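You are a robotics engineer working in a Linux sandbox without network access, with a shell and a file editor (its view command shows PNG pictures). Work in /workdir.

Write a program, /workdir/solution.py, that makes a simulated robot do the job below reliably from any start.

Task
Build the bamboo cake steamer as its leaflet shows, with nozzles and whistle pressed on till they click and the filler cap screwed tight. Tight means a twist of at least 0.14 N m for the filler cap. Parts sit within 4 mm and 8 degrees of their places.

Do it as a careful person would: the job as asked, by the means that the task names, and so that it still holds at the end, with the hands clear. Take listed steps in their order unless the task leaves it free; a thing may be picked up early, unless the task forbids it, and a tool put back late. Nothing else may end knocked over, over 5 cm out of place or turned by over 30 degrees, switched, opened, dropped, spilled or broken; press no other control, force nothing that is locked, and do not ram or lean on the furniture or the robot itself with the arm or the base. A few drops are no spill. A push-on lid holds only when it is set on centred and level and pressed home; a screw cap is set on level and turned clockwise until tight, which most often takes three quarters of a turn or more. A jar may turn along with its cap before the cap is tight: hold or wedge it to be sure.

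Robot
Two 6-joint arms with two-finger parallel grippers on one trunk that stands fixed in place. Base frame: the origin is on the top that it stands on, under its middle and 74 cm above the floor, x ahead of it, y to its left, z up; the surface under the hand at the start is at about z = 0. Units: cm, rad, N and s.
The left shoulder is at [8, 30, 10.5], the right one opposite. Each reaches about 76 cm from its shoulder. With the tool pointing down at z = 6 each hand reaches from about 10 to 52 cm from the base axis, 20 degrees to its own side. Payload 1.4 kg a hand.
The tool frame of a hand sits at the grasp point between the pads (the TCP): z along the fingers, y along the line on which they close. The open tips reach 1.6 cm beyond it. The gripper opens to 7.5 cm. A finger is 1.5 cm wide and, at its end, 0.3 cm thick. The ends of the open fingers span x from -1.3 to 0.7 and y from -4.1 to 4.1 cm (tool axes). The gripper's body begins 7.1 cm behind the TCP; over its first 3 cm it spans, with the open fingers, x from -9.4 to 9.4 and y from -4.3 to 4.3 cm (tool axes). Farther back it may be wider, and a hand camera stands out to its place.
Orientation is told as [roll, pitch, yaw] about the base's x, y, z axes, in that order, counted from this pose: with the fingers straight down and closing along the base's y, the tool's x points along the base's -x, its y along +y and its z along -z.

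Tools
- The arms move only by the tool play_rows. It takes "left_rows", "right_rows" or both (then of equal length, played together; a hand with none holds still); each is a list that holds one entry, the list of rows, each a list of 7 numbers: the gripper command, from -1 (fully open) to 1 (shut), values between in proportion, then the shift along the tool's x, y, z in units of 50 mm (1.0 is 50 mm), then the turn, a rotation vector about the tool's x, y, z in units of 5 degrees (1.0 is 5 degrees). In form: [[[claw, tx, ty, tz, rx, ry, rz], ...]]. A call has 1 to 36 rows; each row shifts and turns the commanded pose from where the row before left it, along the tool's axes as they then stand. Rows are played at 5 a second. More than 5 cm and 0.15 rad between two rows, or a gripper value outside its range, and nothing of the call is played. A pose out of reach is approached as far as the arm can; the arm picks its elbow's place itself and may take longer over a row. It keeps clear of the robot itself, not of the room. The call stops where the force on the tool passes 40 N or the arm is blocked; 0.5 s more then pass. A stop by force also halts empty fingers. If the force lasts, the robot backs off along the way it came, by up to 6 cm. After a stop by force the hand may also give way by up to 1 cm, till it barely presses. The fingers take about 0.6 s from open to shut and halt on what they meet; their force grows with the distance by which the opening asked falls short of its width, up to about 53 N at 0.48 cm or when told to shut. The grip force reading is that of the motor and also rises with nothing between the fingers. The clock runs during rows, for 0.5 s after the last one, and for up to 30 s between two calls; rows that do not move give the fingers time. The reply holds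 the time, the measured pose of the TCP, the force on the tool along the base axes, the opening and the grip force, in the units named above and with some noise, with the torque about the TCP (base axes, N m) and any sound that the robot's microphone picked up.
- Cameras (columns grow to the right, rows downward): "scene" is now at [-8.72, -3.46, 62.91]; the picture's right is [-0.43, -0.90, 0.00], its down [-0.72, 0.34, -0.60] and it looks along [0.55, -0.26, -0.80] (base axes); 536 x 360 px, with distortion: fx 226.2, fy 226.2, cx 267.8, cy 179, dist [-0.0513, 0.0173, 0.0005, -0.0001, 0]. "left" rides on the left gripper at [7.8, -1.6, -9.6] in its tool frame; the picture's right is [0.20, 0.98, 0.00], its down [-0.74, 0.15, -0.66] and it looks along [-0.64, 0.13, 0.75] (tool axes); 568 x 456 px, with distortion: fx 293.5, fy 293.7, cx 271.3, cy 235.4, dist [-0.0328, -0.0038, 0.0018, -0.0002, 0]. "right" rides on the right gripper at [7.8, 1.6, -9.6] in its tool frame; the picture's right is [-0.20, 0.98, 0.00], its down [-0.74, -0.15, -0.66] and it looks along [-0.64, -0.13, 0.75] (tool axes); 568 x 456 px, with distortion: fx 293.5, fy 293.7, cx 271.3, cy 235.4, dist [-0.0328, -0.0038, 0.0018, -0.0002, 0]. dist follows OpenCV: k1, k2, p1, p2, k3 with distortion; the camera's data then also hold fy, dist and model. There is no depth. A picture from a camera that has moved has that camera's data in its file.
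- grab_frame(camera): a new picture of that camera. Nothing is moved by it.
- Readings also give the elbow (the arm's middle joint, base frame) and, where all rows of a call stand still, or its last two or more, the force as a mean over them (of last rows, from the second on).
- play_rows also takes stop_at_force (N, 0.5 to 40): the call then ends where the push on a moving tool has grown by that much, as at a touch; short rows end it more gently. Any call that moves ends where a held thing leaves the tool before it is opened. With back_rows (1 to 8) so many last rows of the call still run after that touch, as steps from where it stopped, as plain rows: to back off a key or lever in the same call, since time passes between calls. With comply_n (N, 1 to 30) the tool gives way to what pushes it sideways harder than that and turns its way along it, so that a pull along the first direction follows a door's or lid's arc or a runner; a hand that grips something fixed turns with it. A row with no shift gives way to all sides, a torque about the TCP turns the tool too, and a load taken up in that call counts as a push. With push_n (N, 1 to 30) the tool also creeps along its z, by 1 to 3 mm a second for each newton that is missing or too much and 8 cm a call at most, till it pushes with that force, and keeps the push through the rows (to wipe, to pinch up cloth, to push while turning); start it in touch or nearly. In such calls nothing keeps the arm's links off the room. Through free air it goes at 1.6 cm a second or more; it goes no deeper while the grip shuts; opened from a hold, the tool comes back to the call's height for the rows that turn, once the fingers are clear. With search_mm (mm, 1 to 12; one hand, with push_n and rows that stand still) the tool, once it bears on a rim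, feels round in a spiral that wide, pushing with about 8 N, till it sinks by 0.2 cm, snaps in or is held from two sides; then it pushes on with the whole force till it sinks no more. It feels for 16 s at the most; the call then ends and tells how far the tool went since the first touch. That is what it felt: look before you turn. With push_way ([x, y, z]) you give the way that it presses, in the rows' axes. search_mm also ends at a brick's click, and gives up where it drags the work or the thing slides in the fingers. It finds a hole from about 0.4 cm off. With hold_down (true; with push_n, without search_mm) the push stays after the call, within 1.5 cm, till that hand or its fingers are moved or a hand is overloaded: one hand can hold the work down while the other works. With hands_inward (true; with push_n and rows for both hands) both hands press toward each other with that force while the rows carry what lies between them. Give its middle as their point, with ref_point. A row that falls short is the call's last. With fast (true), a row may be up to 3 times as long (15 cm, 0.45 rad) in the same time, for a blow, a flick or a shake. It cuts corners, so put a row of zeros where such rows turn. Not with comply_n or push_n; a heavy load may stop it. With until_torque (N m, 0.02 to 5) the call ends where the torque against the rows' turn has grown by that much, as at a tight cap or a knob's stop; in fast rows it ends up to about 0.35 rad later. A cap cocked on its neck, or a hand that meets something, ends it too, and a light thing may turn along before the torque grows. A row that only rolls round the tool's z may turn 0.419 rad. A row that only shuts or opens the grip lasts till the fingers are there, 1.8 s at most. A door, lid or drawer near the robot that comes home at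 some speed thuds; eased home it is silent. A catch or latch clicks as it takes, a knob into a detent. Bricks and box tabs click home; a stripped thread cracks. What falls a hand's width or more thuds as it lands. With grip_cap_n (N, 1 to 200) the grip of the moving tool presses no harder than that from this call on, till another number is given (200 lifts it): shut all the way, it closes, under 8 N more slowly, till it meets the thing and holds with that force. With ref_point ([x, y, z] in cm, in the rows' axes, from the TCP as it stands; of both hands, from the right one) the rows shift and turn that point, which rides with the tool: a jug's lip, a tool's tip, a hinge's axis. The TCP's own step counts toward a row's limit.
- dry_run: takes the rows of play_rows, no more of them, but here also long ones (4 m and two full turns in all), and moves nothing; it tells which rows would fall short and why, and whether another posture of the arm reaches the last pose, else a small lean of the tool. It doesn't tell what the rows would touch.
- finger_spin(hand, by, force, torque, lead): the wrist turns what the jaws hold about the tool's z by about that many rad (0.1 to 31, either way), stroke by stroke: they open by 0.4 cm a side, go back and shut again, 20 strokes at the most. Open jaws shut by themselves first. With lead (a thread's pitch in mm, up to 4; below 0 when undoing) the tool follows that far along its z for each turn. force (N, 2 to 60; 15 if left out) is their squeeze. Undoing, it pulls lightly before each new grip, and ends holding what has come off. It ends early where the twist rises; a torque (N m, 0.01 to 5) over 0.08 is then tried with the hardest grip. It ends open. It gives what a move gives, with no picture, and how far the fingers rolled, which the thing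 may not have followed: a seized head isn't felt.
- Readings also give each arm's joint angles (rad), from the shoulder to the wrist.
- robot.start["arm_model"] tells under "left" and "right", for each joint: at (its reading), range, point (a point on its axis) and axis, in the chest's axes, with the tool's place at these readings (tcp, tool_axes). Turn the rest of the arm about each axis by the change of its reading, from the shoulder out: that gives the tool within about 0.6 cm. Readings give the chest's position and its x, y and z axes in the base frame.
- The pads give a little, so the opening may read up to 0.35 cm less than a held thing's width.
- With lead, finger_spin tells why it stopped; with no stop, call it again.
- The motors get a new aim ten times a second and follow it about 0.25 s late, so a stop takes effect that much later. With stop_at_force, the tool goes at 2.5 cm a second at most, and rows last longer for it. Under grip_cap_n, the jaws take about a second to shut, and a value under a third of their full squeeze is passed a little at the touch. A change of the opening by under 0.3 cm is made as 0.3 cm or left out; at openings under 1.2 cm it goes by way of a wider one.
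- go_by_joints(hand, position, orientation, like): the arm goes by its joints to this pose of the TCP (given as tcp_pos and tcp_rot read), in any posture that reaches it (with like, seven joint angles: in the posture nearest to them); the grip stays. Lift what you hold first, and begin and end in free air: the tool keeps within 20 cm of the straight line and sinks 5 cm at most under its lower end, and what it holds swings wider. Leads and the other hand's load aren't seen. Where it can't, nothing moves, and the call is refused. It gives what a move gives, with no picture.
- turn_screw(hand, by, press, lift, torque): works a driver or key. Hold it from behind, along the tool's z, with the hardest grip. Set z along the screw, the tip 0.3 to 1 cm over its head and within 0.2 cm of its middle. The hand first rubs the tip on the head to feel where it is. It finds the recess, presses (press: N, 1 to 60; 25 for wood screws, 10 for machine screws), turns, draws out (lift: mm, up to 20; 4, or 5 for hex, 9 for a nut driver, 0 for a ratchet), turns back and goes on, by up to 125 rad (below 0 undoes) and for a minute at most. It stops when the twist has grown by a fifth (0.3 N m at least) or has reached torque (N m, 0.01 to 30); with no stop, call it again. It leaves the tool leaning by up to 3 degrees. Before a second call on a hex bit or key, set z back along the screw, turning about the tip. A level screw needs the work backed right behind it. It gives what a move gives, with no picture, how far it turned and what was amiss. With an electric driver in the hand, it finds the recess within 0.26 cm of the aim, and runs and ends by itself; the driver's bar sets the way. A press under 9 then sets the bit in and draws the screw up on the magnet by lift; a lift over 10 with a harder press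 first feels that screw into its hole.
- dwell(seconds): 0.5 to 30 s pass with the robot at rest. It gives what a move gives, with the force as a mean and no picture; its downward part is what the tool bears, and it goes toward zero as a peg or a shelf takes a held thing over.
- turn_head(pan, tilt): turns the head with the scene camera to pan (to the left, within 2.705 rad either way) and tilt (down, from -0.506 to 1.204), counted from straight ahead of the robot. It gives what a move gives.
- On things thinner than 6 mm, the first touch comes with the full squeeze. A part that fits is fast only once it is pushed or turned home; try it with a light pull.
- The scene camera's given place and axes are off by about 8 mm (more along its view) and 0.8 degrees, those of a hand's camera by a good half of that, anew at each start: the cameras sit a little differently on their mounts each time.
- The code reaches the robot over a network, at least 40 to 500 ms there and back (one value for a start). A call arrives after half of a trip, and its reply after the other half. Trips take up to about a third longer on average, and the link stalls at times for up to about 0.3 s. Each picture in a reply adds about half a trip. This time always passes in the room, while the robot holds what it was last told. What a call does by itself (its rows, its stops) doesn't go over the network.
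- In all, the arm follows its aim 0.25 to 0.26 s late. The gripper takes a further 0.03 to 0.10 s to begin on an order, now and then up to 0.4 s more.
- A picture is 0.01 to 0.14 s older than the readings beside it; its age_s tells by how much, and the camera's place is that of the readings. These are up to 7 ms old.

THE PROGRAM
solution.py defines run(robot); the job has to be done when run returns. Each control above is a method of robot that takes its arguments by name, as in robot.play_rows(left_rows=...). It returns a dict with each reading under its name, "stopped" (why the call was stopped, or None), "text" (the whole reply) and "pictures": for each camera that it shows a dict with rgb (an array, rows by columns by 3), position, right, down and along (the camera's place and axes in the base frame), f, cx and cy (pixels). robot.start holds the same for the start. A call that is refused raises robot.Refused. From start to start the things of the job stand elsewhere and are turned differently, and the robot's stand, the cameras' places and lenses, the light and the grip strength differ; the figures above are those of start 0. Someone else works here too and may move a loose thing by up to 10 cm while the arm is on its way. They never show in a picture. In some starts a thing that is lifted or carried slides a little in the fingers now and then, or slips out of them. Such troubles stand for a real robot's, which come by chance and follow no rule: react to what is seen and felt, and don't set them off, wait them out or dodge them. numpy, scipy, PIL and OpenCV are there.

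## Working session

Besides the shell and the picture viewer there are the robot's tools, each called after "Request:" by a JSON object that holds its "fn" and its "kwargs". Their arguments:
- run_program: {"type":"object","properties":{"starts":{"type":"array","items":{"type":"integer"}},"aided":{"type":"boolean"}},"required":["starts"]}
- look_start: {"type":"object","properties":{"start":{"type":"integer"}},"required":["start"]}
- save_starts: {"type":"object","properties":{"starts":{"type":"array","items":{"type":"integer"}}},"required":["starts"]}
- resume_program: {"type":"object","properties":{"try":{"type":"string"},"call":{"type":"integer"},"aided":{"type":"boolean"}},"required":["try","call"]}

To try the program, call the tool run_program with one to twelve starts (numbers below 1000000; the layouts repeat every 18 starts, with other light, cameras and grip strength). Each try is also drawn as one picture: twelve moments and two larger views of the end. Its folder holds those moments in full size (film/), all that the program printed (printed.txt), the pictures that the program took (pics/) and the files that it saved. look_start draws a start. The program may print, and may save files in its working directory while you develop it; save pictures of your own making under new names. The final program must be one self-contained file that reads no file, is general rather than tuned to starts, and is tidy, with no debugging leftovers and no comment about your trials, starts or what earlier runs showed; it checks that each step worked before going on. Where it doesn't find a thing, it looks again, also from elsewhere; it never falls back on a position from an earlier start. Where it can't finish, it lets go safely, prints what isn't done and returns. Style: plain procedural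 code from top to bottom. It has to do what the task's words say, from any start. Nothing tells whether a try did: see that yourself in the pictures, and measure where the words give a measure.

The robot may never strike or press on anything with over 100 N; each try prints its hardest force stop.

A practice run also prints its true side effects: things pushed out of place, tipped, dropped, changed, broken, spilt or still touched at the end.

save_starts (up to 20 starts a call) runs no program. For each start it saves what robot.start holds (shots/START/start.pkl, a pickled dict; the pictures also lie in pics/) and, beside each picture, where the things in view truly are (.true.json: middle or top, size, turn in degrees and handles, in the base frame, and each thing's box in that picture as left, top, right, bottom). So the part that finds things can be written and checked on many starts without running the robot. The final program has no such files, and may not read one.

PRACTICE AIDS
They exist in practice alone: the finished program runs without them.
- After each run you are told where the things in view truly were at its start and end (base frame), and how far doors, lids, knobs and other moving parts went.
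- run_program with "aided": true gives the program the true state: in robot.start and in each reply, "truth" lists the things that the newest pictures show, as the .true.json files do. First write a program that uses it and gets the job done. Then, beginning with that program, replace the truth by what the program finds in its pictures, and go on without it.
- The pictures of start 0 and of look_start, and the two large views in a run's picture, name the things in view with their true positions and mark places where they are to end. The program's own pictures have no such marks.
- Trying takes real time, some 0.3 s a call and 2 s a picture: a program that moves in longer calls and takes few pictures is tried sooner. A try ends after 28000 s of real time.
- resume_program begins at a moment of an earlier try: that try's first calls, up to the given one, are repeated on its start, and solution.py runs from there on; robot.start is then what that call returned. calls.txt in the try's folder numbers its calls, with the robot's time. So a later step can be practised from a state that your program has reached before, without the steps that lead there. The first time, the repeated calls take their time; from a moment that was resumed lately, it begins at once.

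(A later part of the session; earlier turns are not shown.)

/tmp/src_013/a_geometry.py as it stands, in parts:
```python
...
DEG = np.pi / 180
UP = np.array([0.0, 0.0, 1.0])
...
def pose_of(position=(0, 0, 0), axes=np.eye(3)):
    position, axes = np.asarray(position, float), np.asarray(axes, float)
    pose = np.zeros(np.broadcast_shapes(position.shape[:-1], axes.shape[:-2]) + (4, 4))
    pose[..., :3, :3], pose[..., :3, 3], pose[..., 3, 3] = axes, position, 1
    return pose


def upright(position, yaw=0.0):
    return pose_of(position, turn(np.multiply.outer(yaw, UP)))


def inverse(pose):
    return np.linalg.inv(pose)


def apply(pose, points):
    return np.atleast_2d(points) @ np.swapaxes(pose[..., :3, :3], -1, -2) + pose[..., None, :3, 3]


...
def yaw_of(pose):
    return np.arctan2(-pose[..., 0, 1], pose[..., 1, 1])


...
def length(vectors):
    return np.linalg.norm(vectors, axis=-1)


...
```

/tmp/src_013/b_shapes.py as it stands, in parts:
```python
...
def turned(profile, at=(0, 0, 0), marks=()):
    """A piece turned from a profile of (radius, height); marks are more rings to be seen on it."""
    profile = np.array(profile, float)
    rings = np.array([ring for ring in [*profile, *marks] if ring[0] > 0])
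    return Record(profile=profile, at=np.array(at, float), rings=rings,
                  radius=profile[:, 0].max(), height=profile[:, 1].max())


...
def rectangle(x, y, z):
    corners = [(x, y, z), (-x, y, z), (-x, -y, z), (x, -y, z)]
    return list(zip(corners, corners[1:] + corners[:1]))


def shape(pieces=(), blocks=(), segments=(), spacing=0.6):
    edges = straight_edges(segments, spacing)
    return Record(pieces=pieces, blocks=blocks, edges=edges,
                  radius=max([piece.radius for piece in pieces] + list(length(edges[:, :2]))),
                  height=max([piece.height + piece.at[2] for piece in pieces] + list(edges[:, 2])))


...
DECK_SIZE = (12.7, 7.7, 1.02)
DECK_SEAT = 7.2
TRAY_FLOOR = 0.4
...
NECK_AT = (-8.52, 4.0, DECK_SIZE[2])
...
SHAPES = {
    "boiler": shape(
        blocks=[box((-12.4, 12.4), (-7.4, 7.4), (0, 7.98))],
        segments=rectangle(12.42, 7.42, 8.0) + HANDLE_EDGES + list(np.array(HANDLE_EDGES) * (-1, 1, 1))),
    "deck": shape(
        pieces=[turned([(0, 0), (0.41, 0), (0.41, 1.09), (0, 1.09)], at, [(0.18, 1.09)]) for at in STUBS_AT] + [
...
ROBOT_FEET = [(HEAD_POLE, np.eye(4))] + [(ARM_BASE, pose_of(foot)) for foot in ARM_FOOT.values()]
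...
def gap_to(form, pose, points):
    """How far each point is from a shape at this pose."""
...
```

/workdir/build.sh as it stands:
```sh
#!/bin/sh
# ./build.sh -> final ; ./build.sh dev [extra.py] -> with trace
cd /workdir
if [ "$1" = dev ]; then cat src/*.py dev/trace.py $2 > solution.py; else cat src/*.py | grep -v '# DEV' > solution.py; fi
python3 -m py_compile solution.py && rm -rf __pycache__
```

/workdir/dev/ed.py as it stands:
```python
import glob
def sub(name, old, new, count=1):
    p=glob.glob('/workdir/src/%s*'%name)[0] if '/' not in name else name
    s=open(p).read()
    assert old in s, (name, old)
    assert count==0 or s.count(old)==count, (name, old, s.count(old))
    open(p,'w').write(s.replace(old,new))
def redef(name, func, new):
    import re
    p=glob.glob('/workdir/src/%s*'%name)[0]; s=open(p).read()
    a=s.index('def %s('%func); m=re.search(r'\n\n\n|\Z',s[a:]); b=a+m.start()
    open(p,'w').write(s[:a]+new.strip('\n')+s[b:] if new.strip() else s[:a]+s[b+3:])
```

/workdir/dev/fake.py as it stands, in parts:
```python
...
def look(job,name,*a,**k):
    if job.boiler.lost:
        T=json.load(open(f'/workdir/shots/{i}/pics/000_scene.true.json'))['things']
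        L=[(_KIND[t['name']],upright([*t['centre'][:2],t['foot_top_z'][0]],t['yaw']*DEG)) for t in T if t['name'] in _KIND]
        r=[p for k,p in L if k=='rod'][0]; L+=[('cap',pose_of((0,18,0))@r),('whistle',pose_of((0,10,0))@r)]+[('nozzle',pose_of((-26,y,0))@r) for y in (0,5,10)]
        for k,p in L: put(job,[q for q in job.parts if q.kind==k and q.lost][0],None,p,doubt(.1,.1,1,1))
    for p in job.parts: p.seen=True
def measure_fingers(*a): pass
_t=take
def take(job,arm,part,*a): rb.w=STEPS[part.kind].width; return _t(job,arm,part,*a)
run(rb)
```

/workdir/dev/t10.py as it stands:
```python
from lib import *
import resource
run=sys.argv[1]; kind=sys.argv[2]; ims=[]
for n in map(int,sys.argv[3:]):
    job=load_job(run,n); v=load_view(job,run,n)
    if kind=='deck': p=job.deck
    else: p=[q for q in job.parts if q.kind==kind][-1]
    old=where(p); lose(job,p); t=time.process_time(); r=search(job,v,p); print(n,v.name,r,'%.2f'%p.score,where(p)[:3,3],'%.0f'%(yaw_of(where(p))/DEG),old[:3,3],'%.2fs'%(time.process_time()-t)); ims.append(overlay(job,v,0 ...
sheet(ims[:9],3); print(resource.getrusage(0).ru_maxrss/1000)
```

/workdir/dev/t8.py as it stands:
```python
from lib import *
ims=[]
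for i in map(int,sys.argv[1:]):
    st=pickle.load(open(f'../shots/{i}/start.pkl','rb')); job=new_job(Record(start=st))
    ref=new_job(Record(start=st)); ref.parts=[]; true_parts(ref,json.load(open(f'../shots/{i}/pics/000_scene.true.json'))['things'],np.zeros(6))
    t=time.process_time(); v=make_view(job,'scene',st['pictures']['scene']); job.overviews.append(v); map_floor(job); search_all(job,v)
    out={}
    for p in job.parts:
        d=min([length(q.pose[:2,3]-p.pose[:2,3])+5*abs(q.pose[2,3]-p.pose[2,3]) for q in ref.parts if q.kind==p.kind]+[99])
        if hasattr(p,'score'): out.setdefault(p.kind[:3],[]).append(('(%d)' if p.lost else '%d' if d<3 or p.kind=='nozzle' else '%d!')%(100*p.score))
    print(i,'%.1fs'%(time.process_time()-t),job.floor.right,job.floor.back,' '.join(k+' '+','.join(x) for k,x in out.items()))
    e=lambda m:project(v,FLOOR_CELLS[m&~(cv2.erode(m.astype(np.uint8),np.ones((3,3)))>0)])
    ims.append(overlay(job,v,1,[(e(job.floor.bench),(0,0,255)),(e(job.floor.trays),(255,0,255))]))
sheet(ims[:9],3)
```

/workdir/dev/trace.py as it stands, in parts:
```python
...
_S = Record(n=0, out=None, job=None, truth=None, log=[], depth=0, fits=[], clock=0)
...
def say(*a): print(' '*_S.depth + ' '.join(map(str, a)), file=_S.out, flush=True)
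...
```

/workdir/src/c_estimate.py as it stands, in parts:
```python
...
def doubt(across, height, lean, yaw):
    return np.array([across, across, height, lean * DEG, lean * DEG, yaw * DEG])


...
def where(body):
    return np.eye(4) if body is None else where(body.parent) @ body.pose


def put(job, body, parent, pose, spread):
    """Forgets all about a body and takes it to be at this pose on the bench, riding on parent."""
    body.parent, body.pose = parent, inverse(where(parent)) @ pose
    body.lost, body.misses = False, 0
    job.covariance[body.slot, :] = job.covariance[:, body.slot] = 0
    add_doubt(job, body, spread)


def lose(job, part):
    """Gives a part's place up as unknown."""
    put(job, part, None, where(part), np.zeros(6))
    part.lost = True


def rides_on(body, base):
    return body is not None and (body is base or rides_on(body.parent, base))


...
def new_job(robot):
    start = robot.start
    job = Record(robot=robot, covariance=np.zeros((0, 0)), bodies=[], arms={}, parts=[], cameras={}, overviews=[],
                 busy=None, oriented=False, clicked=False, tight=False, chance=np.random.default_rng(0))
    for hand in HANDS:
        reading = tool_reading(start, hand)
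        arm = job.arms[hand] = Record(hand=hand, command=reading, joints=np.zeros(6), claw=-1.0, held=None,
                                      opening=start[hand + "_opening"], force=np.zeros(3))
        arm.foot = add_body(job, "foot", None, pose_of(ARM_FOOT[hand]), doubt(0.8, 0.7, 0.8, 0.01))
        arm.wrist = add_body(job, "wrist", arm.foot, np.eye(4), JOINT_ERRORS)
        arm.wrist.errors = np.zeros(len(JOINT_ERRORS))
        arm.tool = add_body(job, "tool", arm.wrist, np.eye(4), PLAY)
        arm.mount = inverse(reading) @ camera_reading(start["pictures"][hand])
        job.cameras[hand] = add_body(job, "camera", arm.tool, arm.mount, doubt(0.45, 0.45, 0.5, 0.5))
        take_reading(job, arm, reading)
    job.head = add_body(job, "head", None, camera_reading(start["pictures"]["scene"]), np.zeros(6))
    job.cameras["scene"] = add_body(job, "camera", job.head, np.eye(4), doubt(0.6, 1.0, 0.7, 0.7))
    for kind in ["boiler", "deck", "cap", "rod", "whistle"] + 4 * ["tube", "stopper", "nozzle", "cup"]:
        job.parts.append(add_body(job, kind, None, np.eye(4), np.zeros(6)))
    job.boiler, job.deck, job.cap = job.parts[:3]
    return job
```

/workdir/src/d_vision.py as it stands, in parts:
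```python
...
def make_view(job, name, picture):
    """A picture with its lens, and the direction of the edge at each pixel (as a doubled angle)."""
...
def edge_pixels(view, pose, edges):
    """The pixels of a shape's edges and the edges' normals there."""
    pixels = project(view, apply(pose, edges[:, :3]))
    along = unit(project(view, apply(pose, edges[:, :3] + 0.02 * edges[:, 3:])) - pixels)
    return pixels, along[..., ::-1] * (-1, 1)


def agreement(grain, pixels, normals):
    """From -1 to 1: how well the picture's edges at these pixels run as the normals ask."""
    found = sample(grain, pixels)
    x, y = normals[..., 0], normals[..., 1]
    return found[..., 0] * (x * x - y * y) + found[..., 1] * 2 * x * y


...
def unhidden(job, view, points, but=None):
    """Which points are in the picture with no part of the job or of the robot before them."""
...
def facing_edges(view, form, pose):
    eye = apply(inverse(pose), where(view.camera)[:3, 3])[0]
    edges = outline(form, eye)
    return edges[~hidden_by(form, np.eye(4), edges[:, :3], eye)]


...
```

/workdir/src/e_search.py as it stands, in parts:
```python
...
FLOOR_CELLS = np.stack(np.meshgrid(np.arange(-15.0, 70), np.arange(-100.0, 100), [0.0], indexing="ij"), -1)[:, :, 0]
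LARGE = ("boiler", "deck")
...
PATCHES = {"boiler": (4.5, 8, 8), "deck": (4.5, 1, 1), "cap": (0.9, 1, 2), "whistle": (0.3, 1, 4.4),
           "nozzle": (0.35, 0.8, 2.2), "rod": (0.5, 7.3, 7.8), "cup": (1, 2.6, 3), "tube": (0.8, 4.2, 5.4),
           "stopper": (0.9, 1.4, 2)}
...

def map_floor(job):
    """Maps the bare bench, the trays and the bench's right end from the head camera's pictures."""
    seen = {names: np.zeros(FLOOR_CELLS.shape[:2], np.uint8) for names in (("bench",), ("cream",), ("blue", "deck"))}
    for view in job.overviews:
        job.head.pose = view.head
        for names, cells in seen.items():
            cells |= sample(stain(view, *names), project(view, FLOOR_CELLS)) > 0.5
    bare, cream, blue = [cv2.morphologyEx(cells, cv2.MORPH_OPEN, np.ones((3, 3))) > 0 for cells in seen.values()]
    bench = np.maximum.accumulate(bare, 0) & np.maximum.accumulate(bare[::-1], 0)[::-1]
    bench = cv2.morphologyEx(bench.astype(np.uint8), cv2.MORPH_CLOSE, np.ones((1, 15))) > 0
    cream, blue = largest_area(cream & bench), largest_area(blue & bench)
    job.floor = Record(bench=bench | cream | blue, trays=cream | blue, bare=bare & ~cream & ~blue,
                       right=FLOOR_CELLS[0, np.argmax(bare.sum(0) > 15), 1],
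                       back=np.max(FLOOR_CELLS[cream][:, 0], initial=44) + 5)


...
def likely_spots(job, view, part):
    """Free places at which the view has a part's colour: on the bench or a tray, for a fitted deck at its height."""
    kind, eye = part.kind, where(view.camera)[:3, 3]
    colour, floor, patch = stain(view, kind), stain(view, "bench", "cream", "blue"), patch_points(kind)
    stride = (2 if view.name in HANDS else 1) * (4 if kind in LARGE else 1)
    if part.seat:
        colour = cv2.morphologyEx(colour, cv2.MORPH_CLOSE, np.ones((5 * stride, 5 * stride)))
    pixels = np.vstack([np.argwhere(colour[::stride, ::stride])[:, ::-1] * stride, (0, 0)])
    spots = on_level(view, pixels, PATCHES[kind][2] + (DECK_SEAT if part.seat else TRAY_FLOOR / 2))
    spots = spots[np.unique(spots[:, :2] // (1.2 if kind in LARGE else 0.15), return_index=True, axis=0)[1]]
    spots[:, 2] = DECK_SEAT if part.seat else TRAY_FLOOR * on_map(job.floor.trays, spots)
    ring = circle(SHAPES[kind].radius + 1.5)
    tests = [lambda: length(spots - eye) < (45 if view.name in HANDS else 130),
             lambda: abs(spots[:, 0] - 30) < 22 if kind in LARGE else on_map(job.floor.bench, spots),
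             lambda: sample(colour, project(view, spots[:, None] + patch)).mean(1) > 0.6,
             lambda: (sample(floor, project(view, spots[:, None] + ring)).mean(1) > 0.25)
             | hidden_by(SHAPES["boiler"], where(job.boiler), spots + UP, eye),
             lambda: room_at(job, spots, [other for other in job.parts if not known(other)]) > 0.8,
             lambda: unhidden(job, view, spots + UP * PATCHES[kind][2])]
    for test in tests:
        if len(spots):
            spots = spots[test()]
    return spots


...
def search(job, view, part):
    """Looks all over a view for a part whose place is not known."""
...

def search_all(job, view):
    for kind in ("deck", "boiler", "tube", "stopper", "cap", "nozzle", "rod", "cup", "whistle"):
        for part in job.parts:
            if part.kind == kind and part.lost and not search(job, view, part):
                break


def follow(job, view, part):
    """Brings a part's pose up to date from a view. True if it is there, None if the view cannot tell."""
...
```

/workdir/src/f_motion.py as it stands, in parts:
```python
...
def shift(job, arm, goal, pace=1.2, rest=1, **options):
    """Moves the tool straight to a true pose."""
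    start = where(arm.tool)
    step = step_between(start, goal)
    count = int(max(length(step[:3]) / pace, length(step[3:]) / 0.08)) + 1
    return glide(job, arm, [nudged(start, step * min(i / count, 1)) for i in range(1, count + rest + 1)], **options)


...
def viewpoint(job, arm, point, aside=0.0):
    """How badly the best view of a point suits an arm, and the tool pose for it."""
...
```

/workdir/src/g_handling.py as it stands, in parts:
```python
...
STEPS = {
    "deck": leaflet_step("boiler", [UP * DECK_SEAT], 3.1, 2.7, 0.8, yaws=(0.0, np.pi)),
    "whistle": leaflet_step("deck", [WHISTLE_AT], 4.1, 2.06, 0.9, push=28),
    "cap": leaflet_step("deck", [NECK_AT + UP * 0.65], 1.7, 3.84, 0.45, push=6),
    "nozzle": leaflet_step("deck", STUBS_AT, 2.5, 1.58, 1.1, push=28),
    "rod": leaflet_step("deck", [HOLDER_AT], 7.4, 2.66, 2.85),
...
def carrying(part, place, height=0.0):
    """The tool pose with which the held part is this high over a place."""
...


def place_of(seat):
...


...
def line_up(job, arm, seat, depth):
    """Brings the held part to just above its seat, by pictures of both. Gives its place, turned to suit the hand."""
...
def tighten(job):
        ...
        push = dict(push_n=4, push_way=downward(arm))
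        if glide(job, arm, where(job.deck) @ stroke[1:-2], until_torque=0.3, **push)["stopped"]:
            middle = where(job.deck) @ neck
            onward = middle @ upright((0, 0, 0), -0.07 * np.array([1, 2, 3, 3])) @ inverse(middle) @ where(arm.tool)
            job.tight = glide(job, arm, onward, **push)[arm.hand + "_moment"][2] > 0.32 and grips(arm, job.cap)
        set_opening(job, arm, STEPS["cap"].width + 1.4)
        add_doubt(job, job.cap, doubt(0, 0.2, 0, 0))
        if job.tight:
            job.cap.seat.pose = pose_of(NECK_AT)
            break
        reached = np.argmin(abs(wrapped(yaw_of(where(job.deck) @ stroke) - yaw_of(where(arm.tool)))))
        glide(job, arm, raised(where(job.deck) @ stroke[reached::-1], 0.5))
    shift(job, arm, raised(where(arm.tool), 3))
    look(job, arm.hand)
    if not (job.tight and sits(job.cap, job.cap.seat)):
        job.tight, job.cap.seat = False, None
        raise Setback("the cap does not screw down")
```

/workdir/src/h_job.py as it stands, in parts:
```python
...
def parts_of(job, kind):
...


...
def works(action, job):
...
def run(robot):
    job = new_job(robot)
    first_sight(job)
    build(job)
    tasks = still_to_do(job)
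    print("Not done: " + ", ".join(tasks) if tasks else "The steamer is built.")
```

View /workdir/v/b.png

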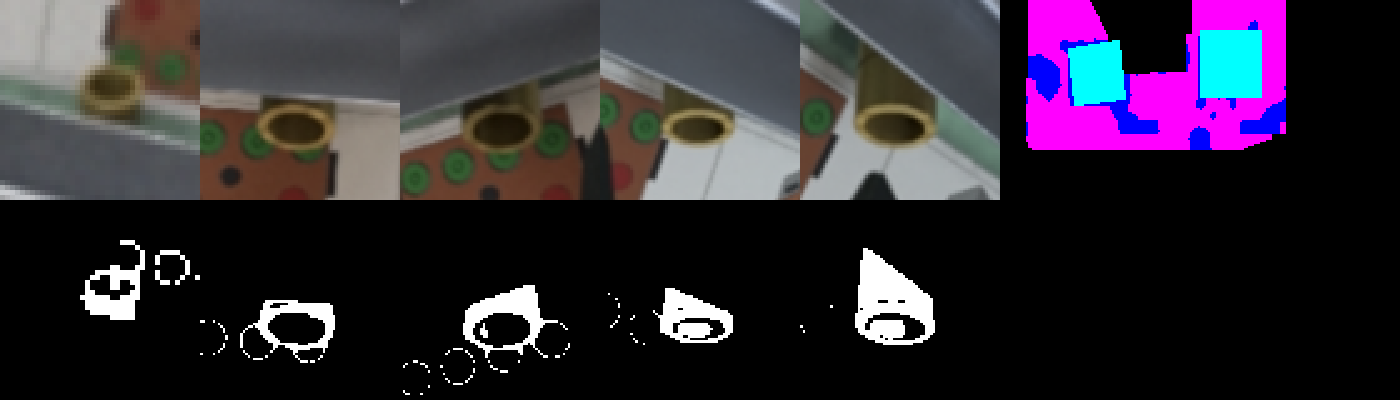

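```bash
cd /workdir && cat > /tmp/p.py <<'E'
exec(open('/workdir/dev/ed.py').read())
sub('e_','"tube": (0.8, 4.2, 5.4)','"tube": (0.8, 3.2, 4.2)')
sub('e_','''    bench = np.maximum.accumulate(bare, 0) & np.maximum.accumulate(bare[::-1], 0)[::-1]
    bench = cv2.morphologyEx(bench.astype(np.uint8), cv2.MORPH_CLOSE, np.ones((1, 15))) > 0
''','''    bench = np.outer(first_to_last(bare.sum(1) > 15), first_to_last(bare.sum(0) > 15))
''')
sub('e_','''def map_floor(job):''','''def first_to_last(marks):
    return np.maximum.accumulate(marks) & np.maximum.accumulate(marks[::-1])[::-1]


def map_floor(job):''')
sub('e_','right=FLOOR_CELLS[0, np.argmax(bare.sum(0) > 15), 1]','right=FLOOR_CELLS[0, bench.any(0).argmax(), 1]')
sub('e_','''    """Free places at which the view has a part's colour: on the bench or a tray, for a fitted deck at its height."""''','''    """Free places on the bench or a tray at which the view has a part's colour."""''')
sub('e_','''    if part.seat:
        colour = cv2.morphologyEx(colour, cv2.MORPH_CLOSE, np.ones((5 * stride, 5 * stride)))
''','')
sub('e_','(DECK_SEAT if part.seat else TRAY_FLOOR / 2)','TRAY_FLOOR / 2')
sub('e_','DECK_SEAT if part.seat else TRAY_FLOOR * on_map','TRAY_FLOOR * on_map')
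sub('e_','''def search_all(job, view):
''','''def steamer_shape(job):
    """The deck together with the small parts that ride on it."""
    pieces = [turned(piece.profile, apply(inverse(where(job.deck)) @ where(part), piece.at)[0])
              for part in job.parts if rides_on(part, job.deck) for piece in SHAPES[part.kind].pieces]
    return shape(pieces, SHAPES["deck"].blocks, rectangle(*DECK_SIZE), spacing=0.15)


def search_steamer(job, view):
    """Looks for the steamer, as far as it is built, round the place where it stood."""
    form, pose = steamer_shape(job), where(job.deck)
    for pitch, blur in ((0.7, 2), (0.1, 0.3)):
        grain = cv2.GaussianBlur(view.grain, (0, 0), blur)
        edges = facing_edges(view, form, pose)
        edges = edges[::len(edges) // 200 + 1]
        spots = pose[:3, 3] + pitch * np.array(list(itertools.product(range(-18, 19), range(-18, 19), [0])))
        poses = upright(spots, yaw_of(pose) + 5 * DEG * pitch * np.arange(-8, 9)[:, None])
        scores = np.array([agreement(grain, *edge_pixels(view, row, edges)).mean(1) for row in poses])
        pose = poses[np.unravel_index(scores.argmax(), scores.shape)]
    job.deck.score = scores.max()  # DEV
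    if scores.max() > 0.45:
        put(job, job.deck, None, pose, doubt(0.6, 0.03, 0.1, 2))
        job.deck.seen = follow(job, view, job.deck)


def search_all(job, view):
    if job.deck.seat and job.deck.lost:
        if view.name == "scene":
            search_steamer(job, view)
        return
''')
E
python3 /tmp/p.py; cd dev; sed -i "s/r=search(job,v,p)/r=search(job,v,p) if not p.seat else (put(job,p,None,upright(old[:3,3]+np.r_[np.random.uniform(-7,7,2),0],yaw_of(old)+np.random.uniform(-.3,.3)),np.zeros(6)),search_steamer(job,v))/" t10.py;  python3 t10.py 013_start1 tube 4 6 9 11 13 15 17 20 22 24 26; python3 t10.py 013_start1 deck 335 349 363 378 392 396; python3 t8.py $(seq 0 17)
```

```text
4 scene False 0.36 [39.25 50.89  0.4 ] -0 [39.35 43.67  0.4 ] 0.17s
6 scene False 0.37 [38.36 57.8   0.4 ] -0 [39.35 43.67  0.4 ] 0.17s
9 left False 0.19 [36.06 57.39  0.4 ] -0 [39.35 43.67  0.4 ] 0.12s
11 left False 0.23 [39.32 49.49  0.4 ] -0 [39.35 43.67  0.4 ] 0.18s
13 left False 0.14 [38.88 43.29  0.4 ] -0 [39.35 43.67  0.4 ] 0.12s
15 left False 0.00 [39.35 43.67  0.4 ] -0 [39.35 43.67  0.4 ] 0.04s
17 left False 0.00 [39.35 43.67  0.4 ] -0 [39.35 43.67  0.4 ] 0.04s
20 right False 0.00 [39.35 43.67  0.4 ] -0 [39.35 43.67  0.4 ] 0.04s
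22 right False 0.00 [39.35 43.67  0.4 ] -0 [39.35 43.67  0.4 ] 0.03s
24 right False 0.00 [39.35 43.67  0.4 ] -0 [39.35 43.67  0.4 ] 0.03s
26 right False 0.00 [39.35 43.67  0.4 ] -0 [39.35 43.67  0.4 ] 0.04s
156.324
335 scene (None, None) 0.65 [35.45 18.03  7.24] -89 [35.13 18.01  7.24] 2.00s
349 scene (None, None) 0.64 [35.47 18.03  7.24] -89 [35.13 18.01  7.24] 1.93s
363 scene (None, None) 0.64 [35.45 18.05  7.24] -89 [35.13 18.01  7.24] 1.86s
378 scene (None, None) 0.64 [35.44 18.04  7.24] -89 [35.13 18.01  7.24] 1.84s
392 scene (None, None) 0.64 [35.34 18.01  7.25] -89 [35.17 17.99  7.25] 1.84s
396 scene (None, None) 0.63 [35.33 18.03  7.25] -89 [35.17 17.99  7.25] 1.85s
180.652
0 5.1s -88.0 60.0 boi 87 dec 68 cap 74 rod 53 whi (26) tub 84,84,83,70 sto 60,60,59,56 noz 53,48,46,(0) cup 64,(37)
1 6.0s -44.0 60.0 boi 86 dec (14) cap 81 rod 54 whi 35 tub (49) sto 62,61,61,55 noz 59,57,57,56 cup 69,68,64,61
2 7.3s -48.0 59.0 boi 76 dec (0) cap 81 rod 55 whi 44 tub 72,68,(35) sto 67,67,62,60 noz 62,61,58,57 cup 66,66,65,59
3 6.4s -49.0 58.0 boi 84 dec (0) cap 83 rod (21) whi 47 tub 82,73,(31) sto 67,65,63,62 noz 70,61,59,57 cup 73,69,68,67
4 5.6s -53.0 56.0 boi 79 dec (0) cap 83 rod (23) whi 39 tub 69,(20) sto 62,62,61,60 noz 62,61,59,47 cup 74,70,62,58
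5 5.8s -40.0 58.0 boi 83 dec (9) cap 81 rod 53 whi 35 tub 75,(29) sto 60,59,58,55 noz 61,61,60,58 cup 72,72,63,60
6 6.4s -48.0 58.0 boi 78 dec (0) cap 82 rod (27) whi 47 tub 80,78,(27) sto 65,63,62,59 noz 60,60,59,58 cup 70,68,68,63
7 5.5s -88.0 57.0 boi 92 dec 63 cap 79 rod 56 whi 40 tub 90,87,85,83 sto 70,62,59,59 noz 52,(0) cup 57,(35)
8 5.4s -80.0 62.0 boi 86 dec 61 cap 79 rod 56 whi 42 tub 85,85,84,84 sto 64,70,63,60 noz 56,50,(0) cup 65!,(41)
9 6.6s -58.0 51.0 boi 90 dec 60 cap 82 rod 47 whi 43 tub 79,77,73,(41) sto 61,59,58,47 noz 61,52,(0) cup 74,58,50,(37)
10 6.5s -46.0 57.0 boi 88 dec (8) cap 83 rod (30) whi 50 tub 84,79,(35) sto 66,65,63,62 noz 61,60,59,58 cup 70,68,66,65
11 5.3s -48.0 58.0 boi 86 dec (0) cap 81 rod (36) whi 37 tub 67,(15) sto 62,60,56,53 noz 64,62,61,59 cup 80,72,66,63
12 5.7s -47.0 58.0 boi 86 dec (0) cap 82 rod (17) whi 46 tub 71,66,(34) sto 62,61,60,58 noz 60,59,57,54 cup 71,71,63,56
13 6.7s -48.0 61.0 boi 89 dec (13) cap 82 rod 53 whi 44 tub 77,68,(33) sto 71,65,62,60 noz 64,62,60,56 cup 72,65,63,54
14 6.5s -44.0 54.0 boi 84 dec (22) cap 84 rod 59 whi 49! tub 81,61,(39) sto 62,61,60,58 noz 65,62,62,58 cup 70,67,65,65
15 5.8s -44.0 55.0 boi 88 dec (17) cap 82 rod (29) whi 44 tub 77,74,(40) sto 64,61,60,59 noz 60,60,60,58 cup 69,68,67,63
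16 6.6s -42.0 54.0 boi 87 dec 56 cap 83 rod 61 whi 62! tub 75,66,(30) sto 69,67,65,64 noz 65,65,64,63 cup 73,72,65,62
17 5.7s -48.0 61.0 boi 79 dec (0) cap 80 rod 45 whi 42 tub 81,69,(37) sto 63,61,59,59 noz 64,62,60,59 cup 71,67,64,58
```

```bash
cd /workdir/dev; sed -i "s/job=load_job(run,n); v=load_view/job=load_job(run,n); job.overviews=[load_view(job,run,4)]; map_floor(job); v=load_view/" t10.py;  python3 t10.py 013_start1 tube 4 13 15 17 20 22; sed -i 's/overlay(job,v,1,/overlay(job,v,1.3,/; s/ims\[:9\],3/ims[:6],2/' t8.py; python3 t8.py 8 14 16 5
```

```text
4 scene False 0.41 [38.65 58.37  0.4 ] -0 [39.35 43.67  0.4 ] 0.17s
13 left False 0.14 [38.88 43.29  0.4 ] -0 [39.35 43.67  0.4 ] 0.08s
15 left False 0.59 [48.53 17.85  0.  ] -0 [39.35 43.67  0.4 ] 0.06s
17 left False 0.00 [39.35 43.67  0.4 ] -0 [39.35 43.67  0.4 ] 0.04s
20 right True 0.72 [47.94 18.42 -0.  ] -0 [39.35 43.67  0.4 ] 0.06s
22 right True 0.83 [47.69 18.19 -0.  ] 0 [39.35 43.67  0.4 ] 0.08s
163.608
8 5.5s -80.0 62.0 boi 86 dec 61 cap 79 rod 56 whi 42 tub 85,85,84,84 sto 64,70,63,60 noz 56,50,(0) cup 65!,(41)
14 6.5s -44.0 54.0 boi 84 dec (22) cap 84 rod 59 whi 49! tub 81,61,(39) sto 62,61,60,58 noz 65,62,62,58 cup 70,67,65,65
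16 6.6s -42.0 54.0 boi 87 dec 56 cap 83 rod 61 whi 62! tub 75,66,(30) sto 69,67,65,64 noz 65,65,64,63 cup 73,72,65,62
5 5.6s -40.0 58.0 boi 83 dec (9) cap 81 rod 53 whi 35 tub 75,(29) sto 60,59,58,55 noz 61,61,60,58 cup 72,72,63,60
```

View /workdir/v/a.png

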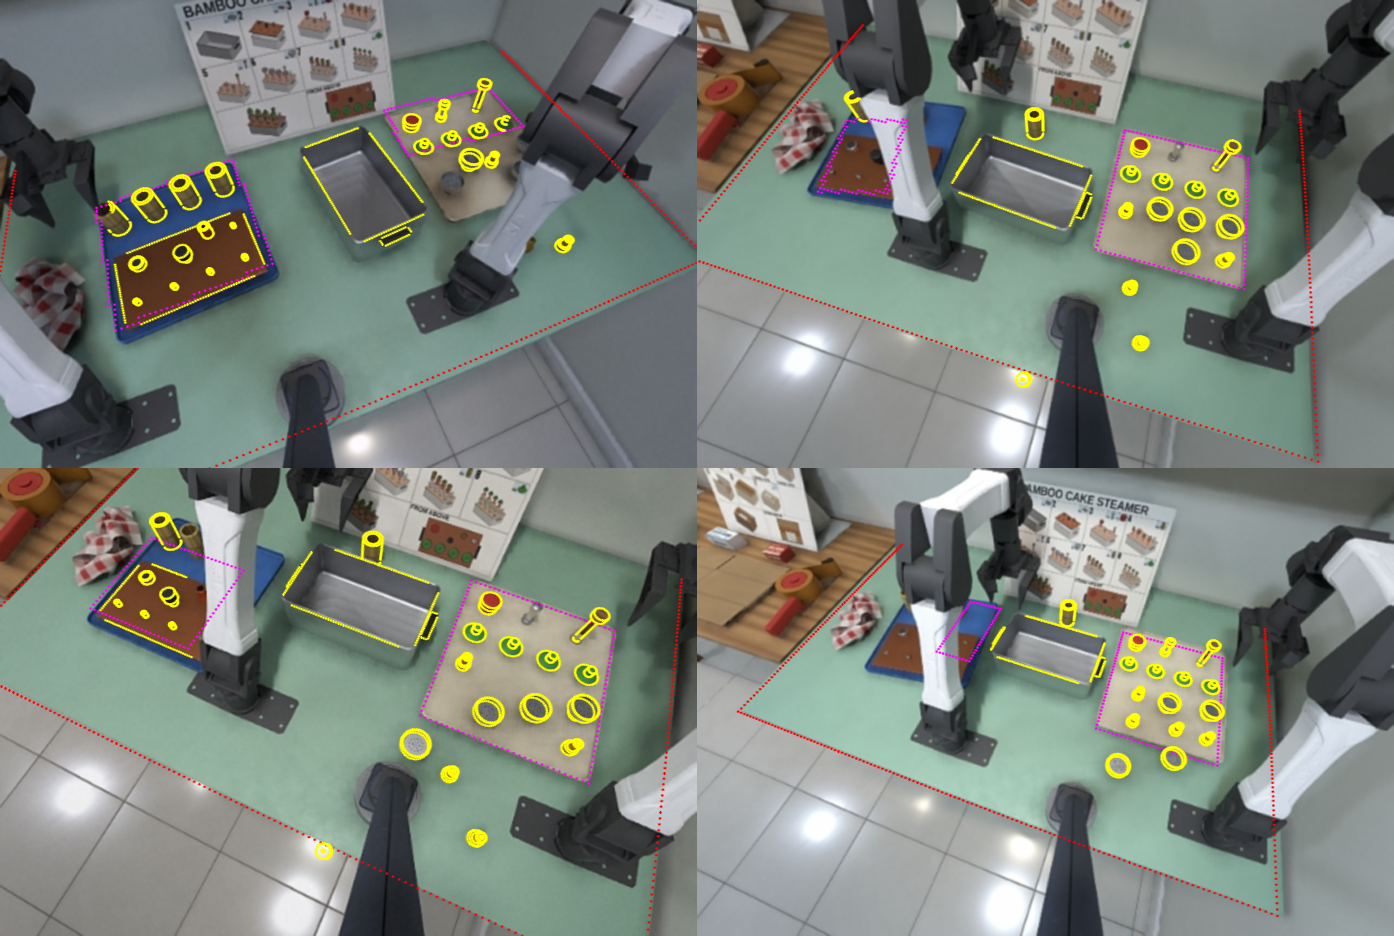

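```bash
cd /workdir && cat > /tmp/p.py <<'E'
exec(open('/workdir/dev/ed.py').read())
sub('e_','job.floor = Record(bench=bench | cream | blue, trays','inner = cv2.erode(bench.astype(np.uint8), np.ones((7, 5))) > 0\n    job.floor = Record(bench=inner | cream | blue, trays')
sub('e_','''             lambda: unhidden(job, view, spots + UP * PATCHES[kind][2])]
''','''             lambda: unhidden(job, view, spots + UP * PATCHES[kind][2])]
    if view.name == "scene" and kind not in LARGE:
        for place in job.vacated[kind]:
            spots = spots[length(spots - place) > 2]
''')
sub('c_','''    part.lost = True


def rides_on''','''    part.lost = True
    job.vacated[part.kind].append(part.pose[:3, 3].copy())


def rides_on''')
sub('c_','chance=np.random.default_rng(0))','vacated={kind: [] for kind in SHAPES},\n                 chance=np.random.default_rng(0))')
sub('/workdir/dev/fake.py','''        r=[p for k,p in L if k=='rod'][0]; L+=[('cap',pose_of((0,18,0))@r),('whistle',pose_of((0,10,0))@r)]+[('nozzle',pose_of((-26,y,0))@r) for y in (0,5,10)]
        for k,p in L: put(job,[q for q in job.parts if q.kind==k and q.lost][0],None,p,doubt(.1,.1,1,1))
    for p in job.parts: p.seen=True
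''','''        r=[p for k,p in L if k=='rod'][0]; L+=[('cap',pose_of((0,18,0))@r),('whistle',pose_of((0,10,0))@r)]
        j=new_job(Record(start=st)); _S.job=job; v=make_view(j,'scene',st['pictures']['scene']); j.overviews.append(v); map_floor(j)
        N=[where(p) for p in parts_of(j,'nozzle') if search(j,v,p)]
        t=[p for k,p in L if k=='nozzle'][0]; N=[p for p in N if length((p-t)[:3,3])>3]
        for x,y in itertools.product((-42,-33,-26),(20,14,8,2,-4)):
            q=pose_of((x,y,0))@r
            if len(N)<3 and min(length((q-p)[:2,3]) for p in N+[p for k,p in L])>5.5 and gap_to(*ROBOT_FEET[2],q[:3,3])>6: N.append(q)
        L+=[('nozzle',p) for p in N]
        for k,p in L: put(job,[q for q in job.parts if q.kind==k and q.lost][0],None,p,doubt(.1,.1,1,1))
    for p in job.parts: p.seen=True
    return True
def seat_part(job,arm,seat):
    place=line_up(job,arm,seat,STEPS[arm.held.kind].depth); shift(job,arm,carrying(arm.held,place)); return True
_g=glide
def glide(job,arm,poses,**k):
    r=_g(job,arm,poses,**k)
    if 'push_n' in k: r['stopped']='x'; r[arm.hand+'_moment']=[0,0,1]; k.get('until_torque') and say('plan %d stroke'%len(poses))
    return r
''')
E
python3 /tmp/p.py; ./build.sh dev; cat > dev/fakeall.sh <<'E'
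#!/bin/sh
for i in ${@:-$(seq 0 17)}; do python3 /workdir/dev/fake.py $i | tail -n 2 | tr '\n' ' '; echo -n "[$i] "; grep -E "plan |TAKE" /tmp/out.txt | sed -E 's/ *plan ([0-9]+) stroke/S\1/; s/ *plan ([0-9]+)\.. None/\1R/; s/ *plan ([0-9]+)\..*/\1/; s/ *TAKE (.)[a-z]+ ([a-z]{2}).*/:\1\2 /' | tr -d '\n'; echo; done
E
chmod +x dev/fakeall.sh; time dev/fakeall.sh
```

```text
Setback: the cap does not screw down Not done: cap, tightening, nozzle, nozzle, nozzle, nozzle, rod, cup, cup, cup, cup, tube, tube, tube, tube, stopper, stopper, stopper, stopper [0] 4:rde 0:rwh 3:rca S2619:rca S2619:rca S2619:rca S2619:rca S26
Setback: the cap does not screw down Not done: cap, tightening, nozzle, nozzle, nozzle, nozzle, rod, cup, cup, cup, cup, tube, tube, tube, tube, stopper, stopper, stopper, stopper [1] 11:lde 2:rwh 5:lca S2619:lca S2619:lca S2619:lca S2619:lca S26
Setback: the cap does not screw down Not done: cap, tightening, nozzle, nozzle, nozzle, nozzle, rod, cup, cup, cup, cup, tube, tube, tube, tube, stopper, stopper, stopper, stopper [2] 7:lde 1:rwh 8:lca S2619:lca S2619:lca S2619:lca S2619:lca S26
Setback: the cap does not screw down Not done: cap, tightening, nozzle, nozzle, nozzle, nozzle, rod, cup, cup, cup, cup, tube, tube, tube, tube, stopper, stopper, stopper, stopper [3] 8:lde 1:rwh 7:lca S2619:lca S2619:lca S2619:lca S2619:lca S26
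Setback: the cap does not screw down Not done: cap, tightening, nozzle, nozzle, nozzle, nozzle, rod, cup, cup, cup, cup, tube, tube, tube, tube, stopper, stopper, stopper, stopper [4] 8:lde 2:rwh 3:rca S2619:lca S2619:lca S2619:lca S2619:lca S26
Setback: the cap does not screw down Not done: cap, tightening, nozzle, nozzle, nozzle, nozzle, rod, cup, cup, cup, cup, tube, tube, tube, tube, stopper, stopper, stopper, stopper [5] 8:lde 1:rwh 5:lca S2619:lca S2619:lca S2619:lca S2619:lca S26
Setback: the cap does not screw down Not done: cap, tightening, nozzle, nozzle, nozzle, nozzle, rod, cup, cup, cup, cup, tube, tube, tube, tube, stopper, stopper, stopper, stopper [6] 10:lde 3:rwh 4:rca S2619:lca S2619:lca S2619:lca S2619:lca S26
Setback: the cap does not screw down Not done: cap, tightening, nozzle, nozzle, nozzle, nozzle, rod, cup, cup, cup, cup, tube, tube, tube, tube, stopper, stopper, stopper, stopper [7] 15:rde 0:rwh 3:rca S2619:rca S2619:rca S2619:rca S2619:rca S26
Setback: the cap does not screw down Not done: cap, tightening, nozzle, nozzle, nozzle, nozzle, rod, cup, cup, cup, cup, tube, tube, tube, tube, stopper, stopper, stopper, stopper [8] 10:rde 0:rwh 3:rca S2619:rca S2619:rca S2619:rca S2619:rca S26
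Setback: the cap does not screw down Not done: cap, tightening, nozzle, nozzle, nozzle, nozzle, rod, cup, cup, cup, cup, tube, tube, tube, tube, stopper, stopper, stopper, stopper [9] 2:lde 1:rwh 3:rca S2219:rca S2219:rca S2219:rca S2219:rca S22
Setback: the cap does not screw down Not done: cap, tightening, nozzle, nozzle, nozzle, nozzle, rod, cup, cup, cup, cup, tube, tube, tube, tube, stopper, stopper, stopper, stopper [10] 14:lde 1:rwh 3:rca S1619:rca S1619:rca S1619:rca S1619:rca S16
Setback: the cap does not screw down Not done: cap, tightening, nozzle, nozzle, nozzle, nozzle, rod, cup, cup, cup, cup, tube, tube, tube, tube, stopper, stopper, stopper, stopper [11] 14:lde 1:rwh 5:rca S2019:lca S2019:lca S2019:lca S2019:lca S20
Setback: the cap does not screw down Not done: cap, tightening, nozzle, nozzle, nozzle, nozzle, rod, cup, cup, cup, cup, tube, tube, tube, tube, stopper, stopper, stopper, stopper [12] 9:lde 1:rwh 4:rca S2619:lca S2619:lca S2619:lca S2619:lca S26
Setback: the cap does not screw down Not done: cap, tightening, nozzle, nozzle, nozzle, nozzle, rod, cup, cup, cup, cup, tube, tube, tube, tube, stopper, stopper, stopper, stopper [13] 9:lde 1:rwh 3:rca S2619:lca S2619:lca S2619:lca S2619:lca S26
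Setback: the cap does not screw down Not done: cap, tightening, nozzle, nozzle, nozzle, nozzle, rod, cup, cup, cup, cup, tube, tube, tube, tube, stopper, stopper, stopper, stopper [14] 21:lde 2:lwh 3:lca S2619:lca S2619:lca S2619:lca S2619:lca S26
Setback: the cap does not screw down Not done: cap, tightening, nozzle, nozzle, nozzle, nozzle, rod, cup, cup, cup, cup, tube, tube, tube, tube, stopper, stopper, stopper, stopper [15] 6:lde 1:rwh 4:rca S2619:lca S2619:lca S2619:lca S2619:lca S26
Setback: the cap does not screw down Not done: cap, tightening, nozzle, nozzle, nozzle, nozzle, rod, cup, cup, cup, cup, tube, tube, tube, tube, stopper, stopper, stopper, stopper [16] 6:lde 1:rwh 4:lca S2619:lca S2619:lca S2619:lca S2619:lca S26
Setback: the cap does not screw down Not done: cap, tightening, nozzle, nozzle, nozzle, nozzle, rod, cup, cup, cup, cup, tube, tube, tube, tube, stopper, stopper, stopper, stopper [17] 20:lde 2:rwh 6:lca S2019:lca S2019:lca S2019:lca S2019:lca S20
real	1m53.878s
user	1m55.308s
sys	0m1.763s
```

```bash
cd /workdir && cat > /tmp/p.py <<'E'
exec(open('/workdir/dev/ed.py').read())
sub('g_','''            job.cap.seat.pose = pose_of(NECK_AT)
''','''            job.cap.seat.pose = pose_of(NECK_AT)
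            put(job, job.cap, job.deck, place_of(job.cap.seat), doubt(0.05, 0.3, 1, 1))
''')
E
python3 /tmp/p.py; ./build.sh dev; (dev/fakeall.sh 2>&1 | sed 's/The steamer is built. //' | cut -c1-330)
```

```text
[0] 4:rde 0:rwh 3:rca S264:rno 4:rno 4:rno 4:rno 3:rro 0:rcu 0:rcu 0:rcu 0:rcu 0:rtu 0:rtu 0:rtu 0:rtu 0:rst 0:rst 0:rst 0:rst 
[1] 11:lde 2:rwh 5:lca S264:lno 4:lno 4:lno 5:rno 8R:rro 1:lro 0:lcu 0:lcu 0:lcu 1:rcu 1:ltu 0:ltu 0:ltu 9R:ltu 0:ltu 0:lst 1:lst 3:rst 4:lst 
[2] 7:lde 1:rwh 8:lca S264:lno 4:lno 5:rno 4:rno 1:rro 0:rcu 0:rcu 1:lcu 0:lcu 0:ltu 0:ltu 0:ltu 1:ltu 0:lst 1:rst 2:rst 3:lst 
[3] 8:lde 1:rwh 7:lca S264:lno 4:lno 5:rno 6:lno 3:rro 0:rcu 0:rcu 1:rcu 1:lcu 0:ltu 0:ltu 0:ltu 1:ltu 0:lst 1:rst 2:rst 3:lst 
[4] 8:lde 2:rwh 3:rca S264:lno 4:lno 5:rno 4:rno 3:rro 0:rcu 0:rcu 0:rcu 1:lcu 0:ltu 0:ltu 0:ltu 1:ltu 0:lst 1:rst 0:rst 1:rst 
[5] 8:lde 1:rwh 5:lca S264:lno 4:lno 5:lno 5:rno 3:rro 0:rcu 1:rcu 1:lcu 0:lcu 0:ltu 0:ltu 0:ltu 0:ltu 0:lst 1:lst 2:rst 4:lst 
[6] 10:lde 3:rwh 4:rca S264:lno 5:rno 4:rno 4:rno 3:rro 0:rcu 0:rcu 0:rcu 1:lcu 0:ltu 0:ltu 0:ltu 0:ltu 0:lst 2:rst 1:rst 1:rst 
[7] 15:rde 0:rwh 3:rca S264:rno 4:rno 4:rno 4:rno 3:rro 0:rcu 0:rcu 0:rcu 0:rcu 0:rtu 0:rtu 1:rtu 3:rtu 0:rst 0:rst 0:rst 1:rst 
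[8] 10:rde 0:rwh 3:rca S264:rno 4:rno 4:rno 4:rno 0:rro 0:rcu 0:rcu 0:rcu 0:rcu 0:rtu 2:rtu 4:ltu 3:ltu 1:rst 0:rst 0:rst 0:rst 
[9] 2:lde 1:rwh 3:rca S224:rno 4:rno 6:lno 16:rno 0:rro 0:rcu 0:rcu 0:rcu 1:lcu 0:ltu 0:ltu 0:ltu 0:ltu 1:rst 0:rst 0:rst 2:rst 
[10] 14:lde 1:rwh 3:rca S165:lno 4:lno 4:lno 6:rno 0:rro 1:lcu 0:lcu 2:lcu 3:rcu 1:ltu 0:ltu 0:ltu 0:ltu 0:lst 2:lst 9R:rst 1:lst 9R:rst 1:lst 
[11] 14:lde 1:rwh 5:rca S204:lno 4:lno 4:lno 8:rno 1:rro 1:lcu 0:lcu 0:lcu 3:rcu 1:ltu 0:ltu 0:ltu 0:ltu 0:lst 2:lst 9R:rst 1:lst 9R:rst 1:lst 
[12] 9:lde 1:rwh 4:rca S264:lno 4:lno 4:lno 5:rno 0:rro 0:rcu 1:rcu 1:lcu 3:rcu 1:rtu 1:ltu 0:ltu 0:ltu 0:lst 2:rst 2:rst 3:lst 
[13] 9:lde 1:rwh 3:rca S264:lno 4:lno 4:lno 5:rno 0:rro 0:rcu 1:lcu 0:lcu 0:lcu 0:ltu 0:ltu 0:ltu 0:ltu 0:lst 2:lst 3:rst 3:rst 
[14] 21:lde 2:lwh 3:lca S264:lno 4:lno 4:lno 5:rno 8R:rro 2:lro 0:lcu 0:lcu 0:lcu 1:rcu 1:ltu 0:ltu 0:ltu 0:ltu 0:lst 0:lst 2:rst 3:lst 
[15] 6:lde 1:rwh 4:rca S264:lno 4:lno 5:lno 6:rno 0:rro 0:rcu 0:rcu 1:lcu 2:rcu 1:ltu 0:ltu 0:ltu 0:ltu 0:lst 1:rst 2:rst 3:lst 
[16] 6:lde 1:rwh 4:lca S264:lno 4:lno 4:lno 6:rno 3:rro 0:rcu 1:lcu 0:lcu 3:rcu 1:ltu 0:ltu 0:ltu 0:ltu 0:lst 0:lst 2:rst 3:lst 
[17] 20:lde 2:rwh 6:lca S204:lno 6:lno 6:lno 9:rno 3:rro 1:lcu 0:lcu 0:lcu 9R:rcu 1:lcu 0:ltu 0:ltu 0:ltu 1:ltu 0:lst 2:lst 9R:rst 1:lst 9R:rst 1:lst 
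```

```bash
cd /workdir
./build.sh dev
```

```text
(no output)
```

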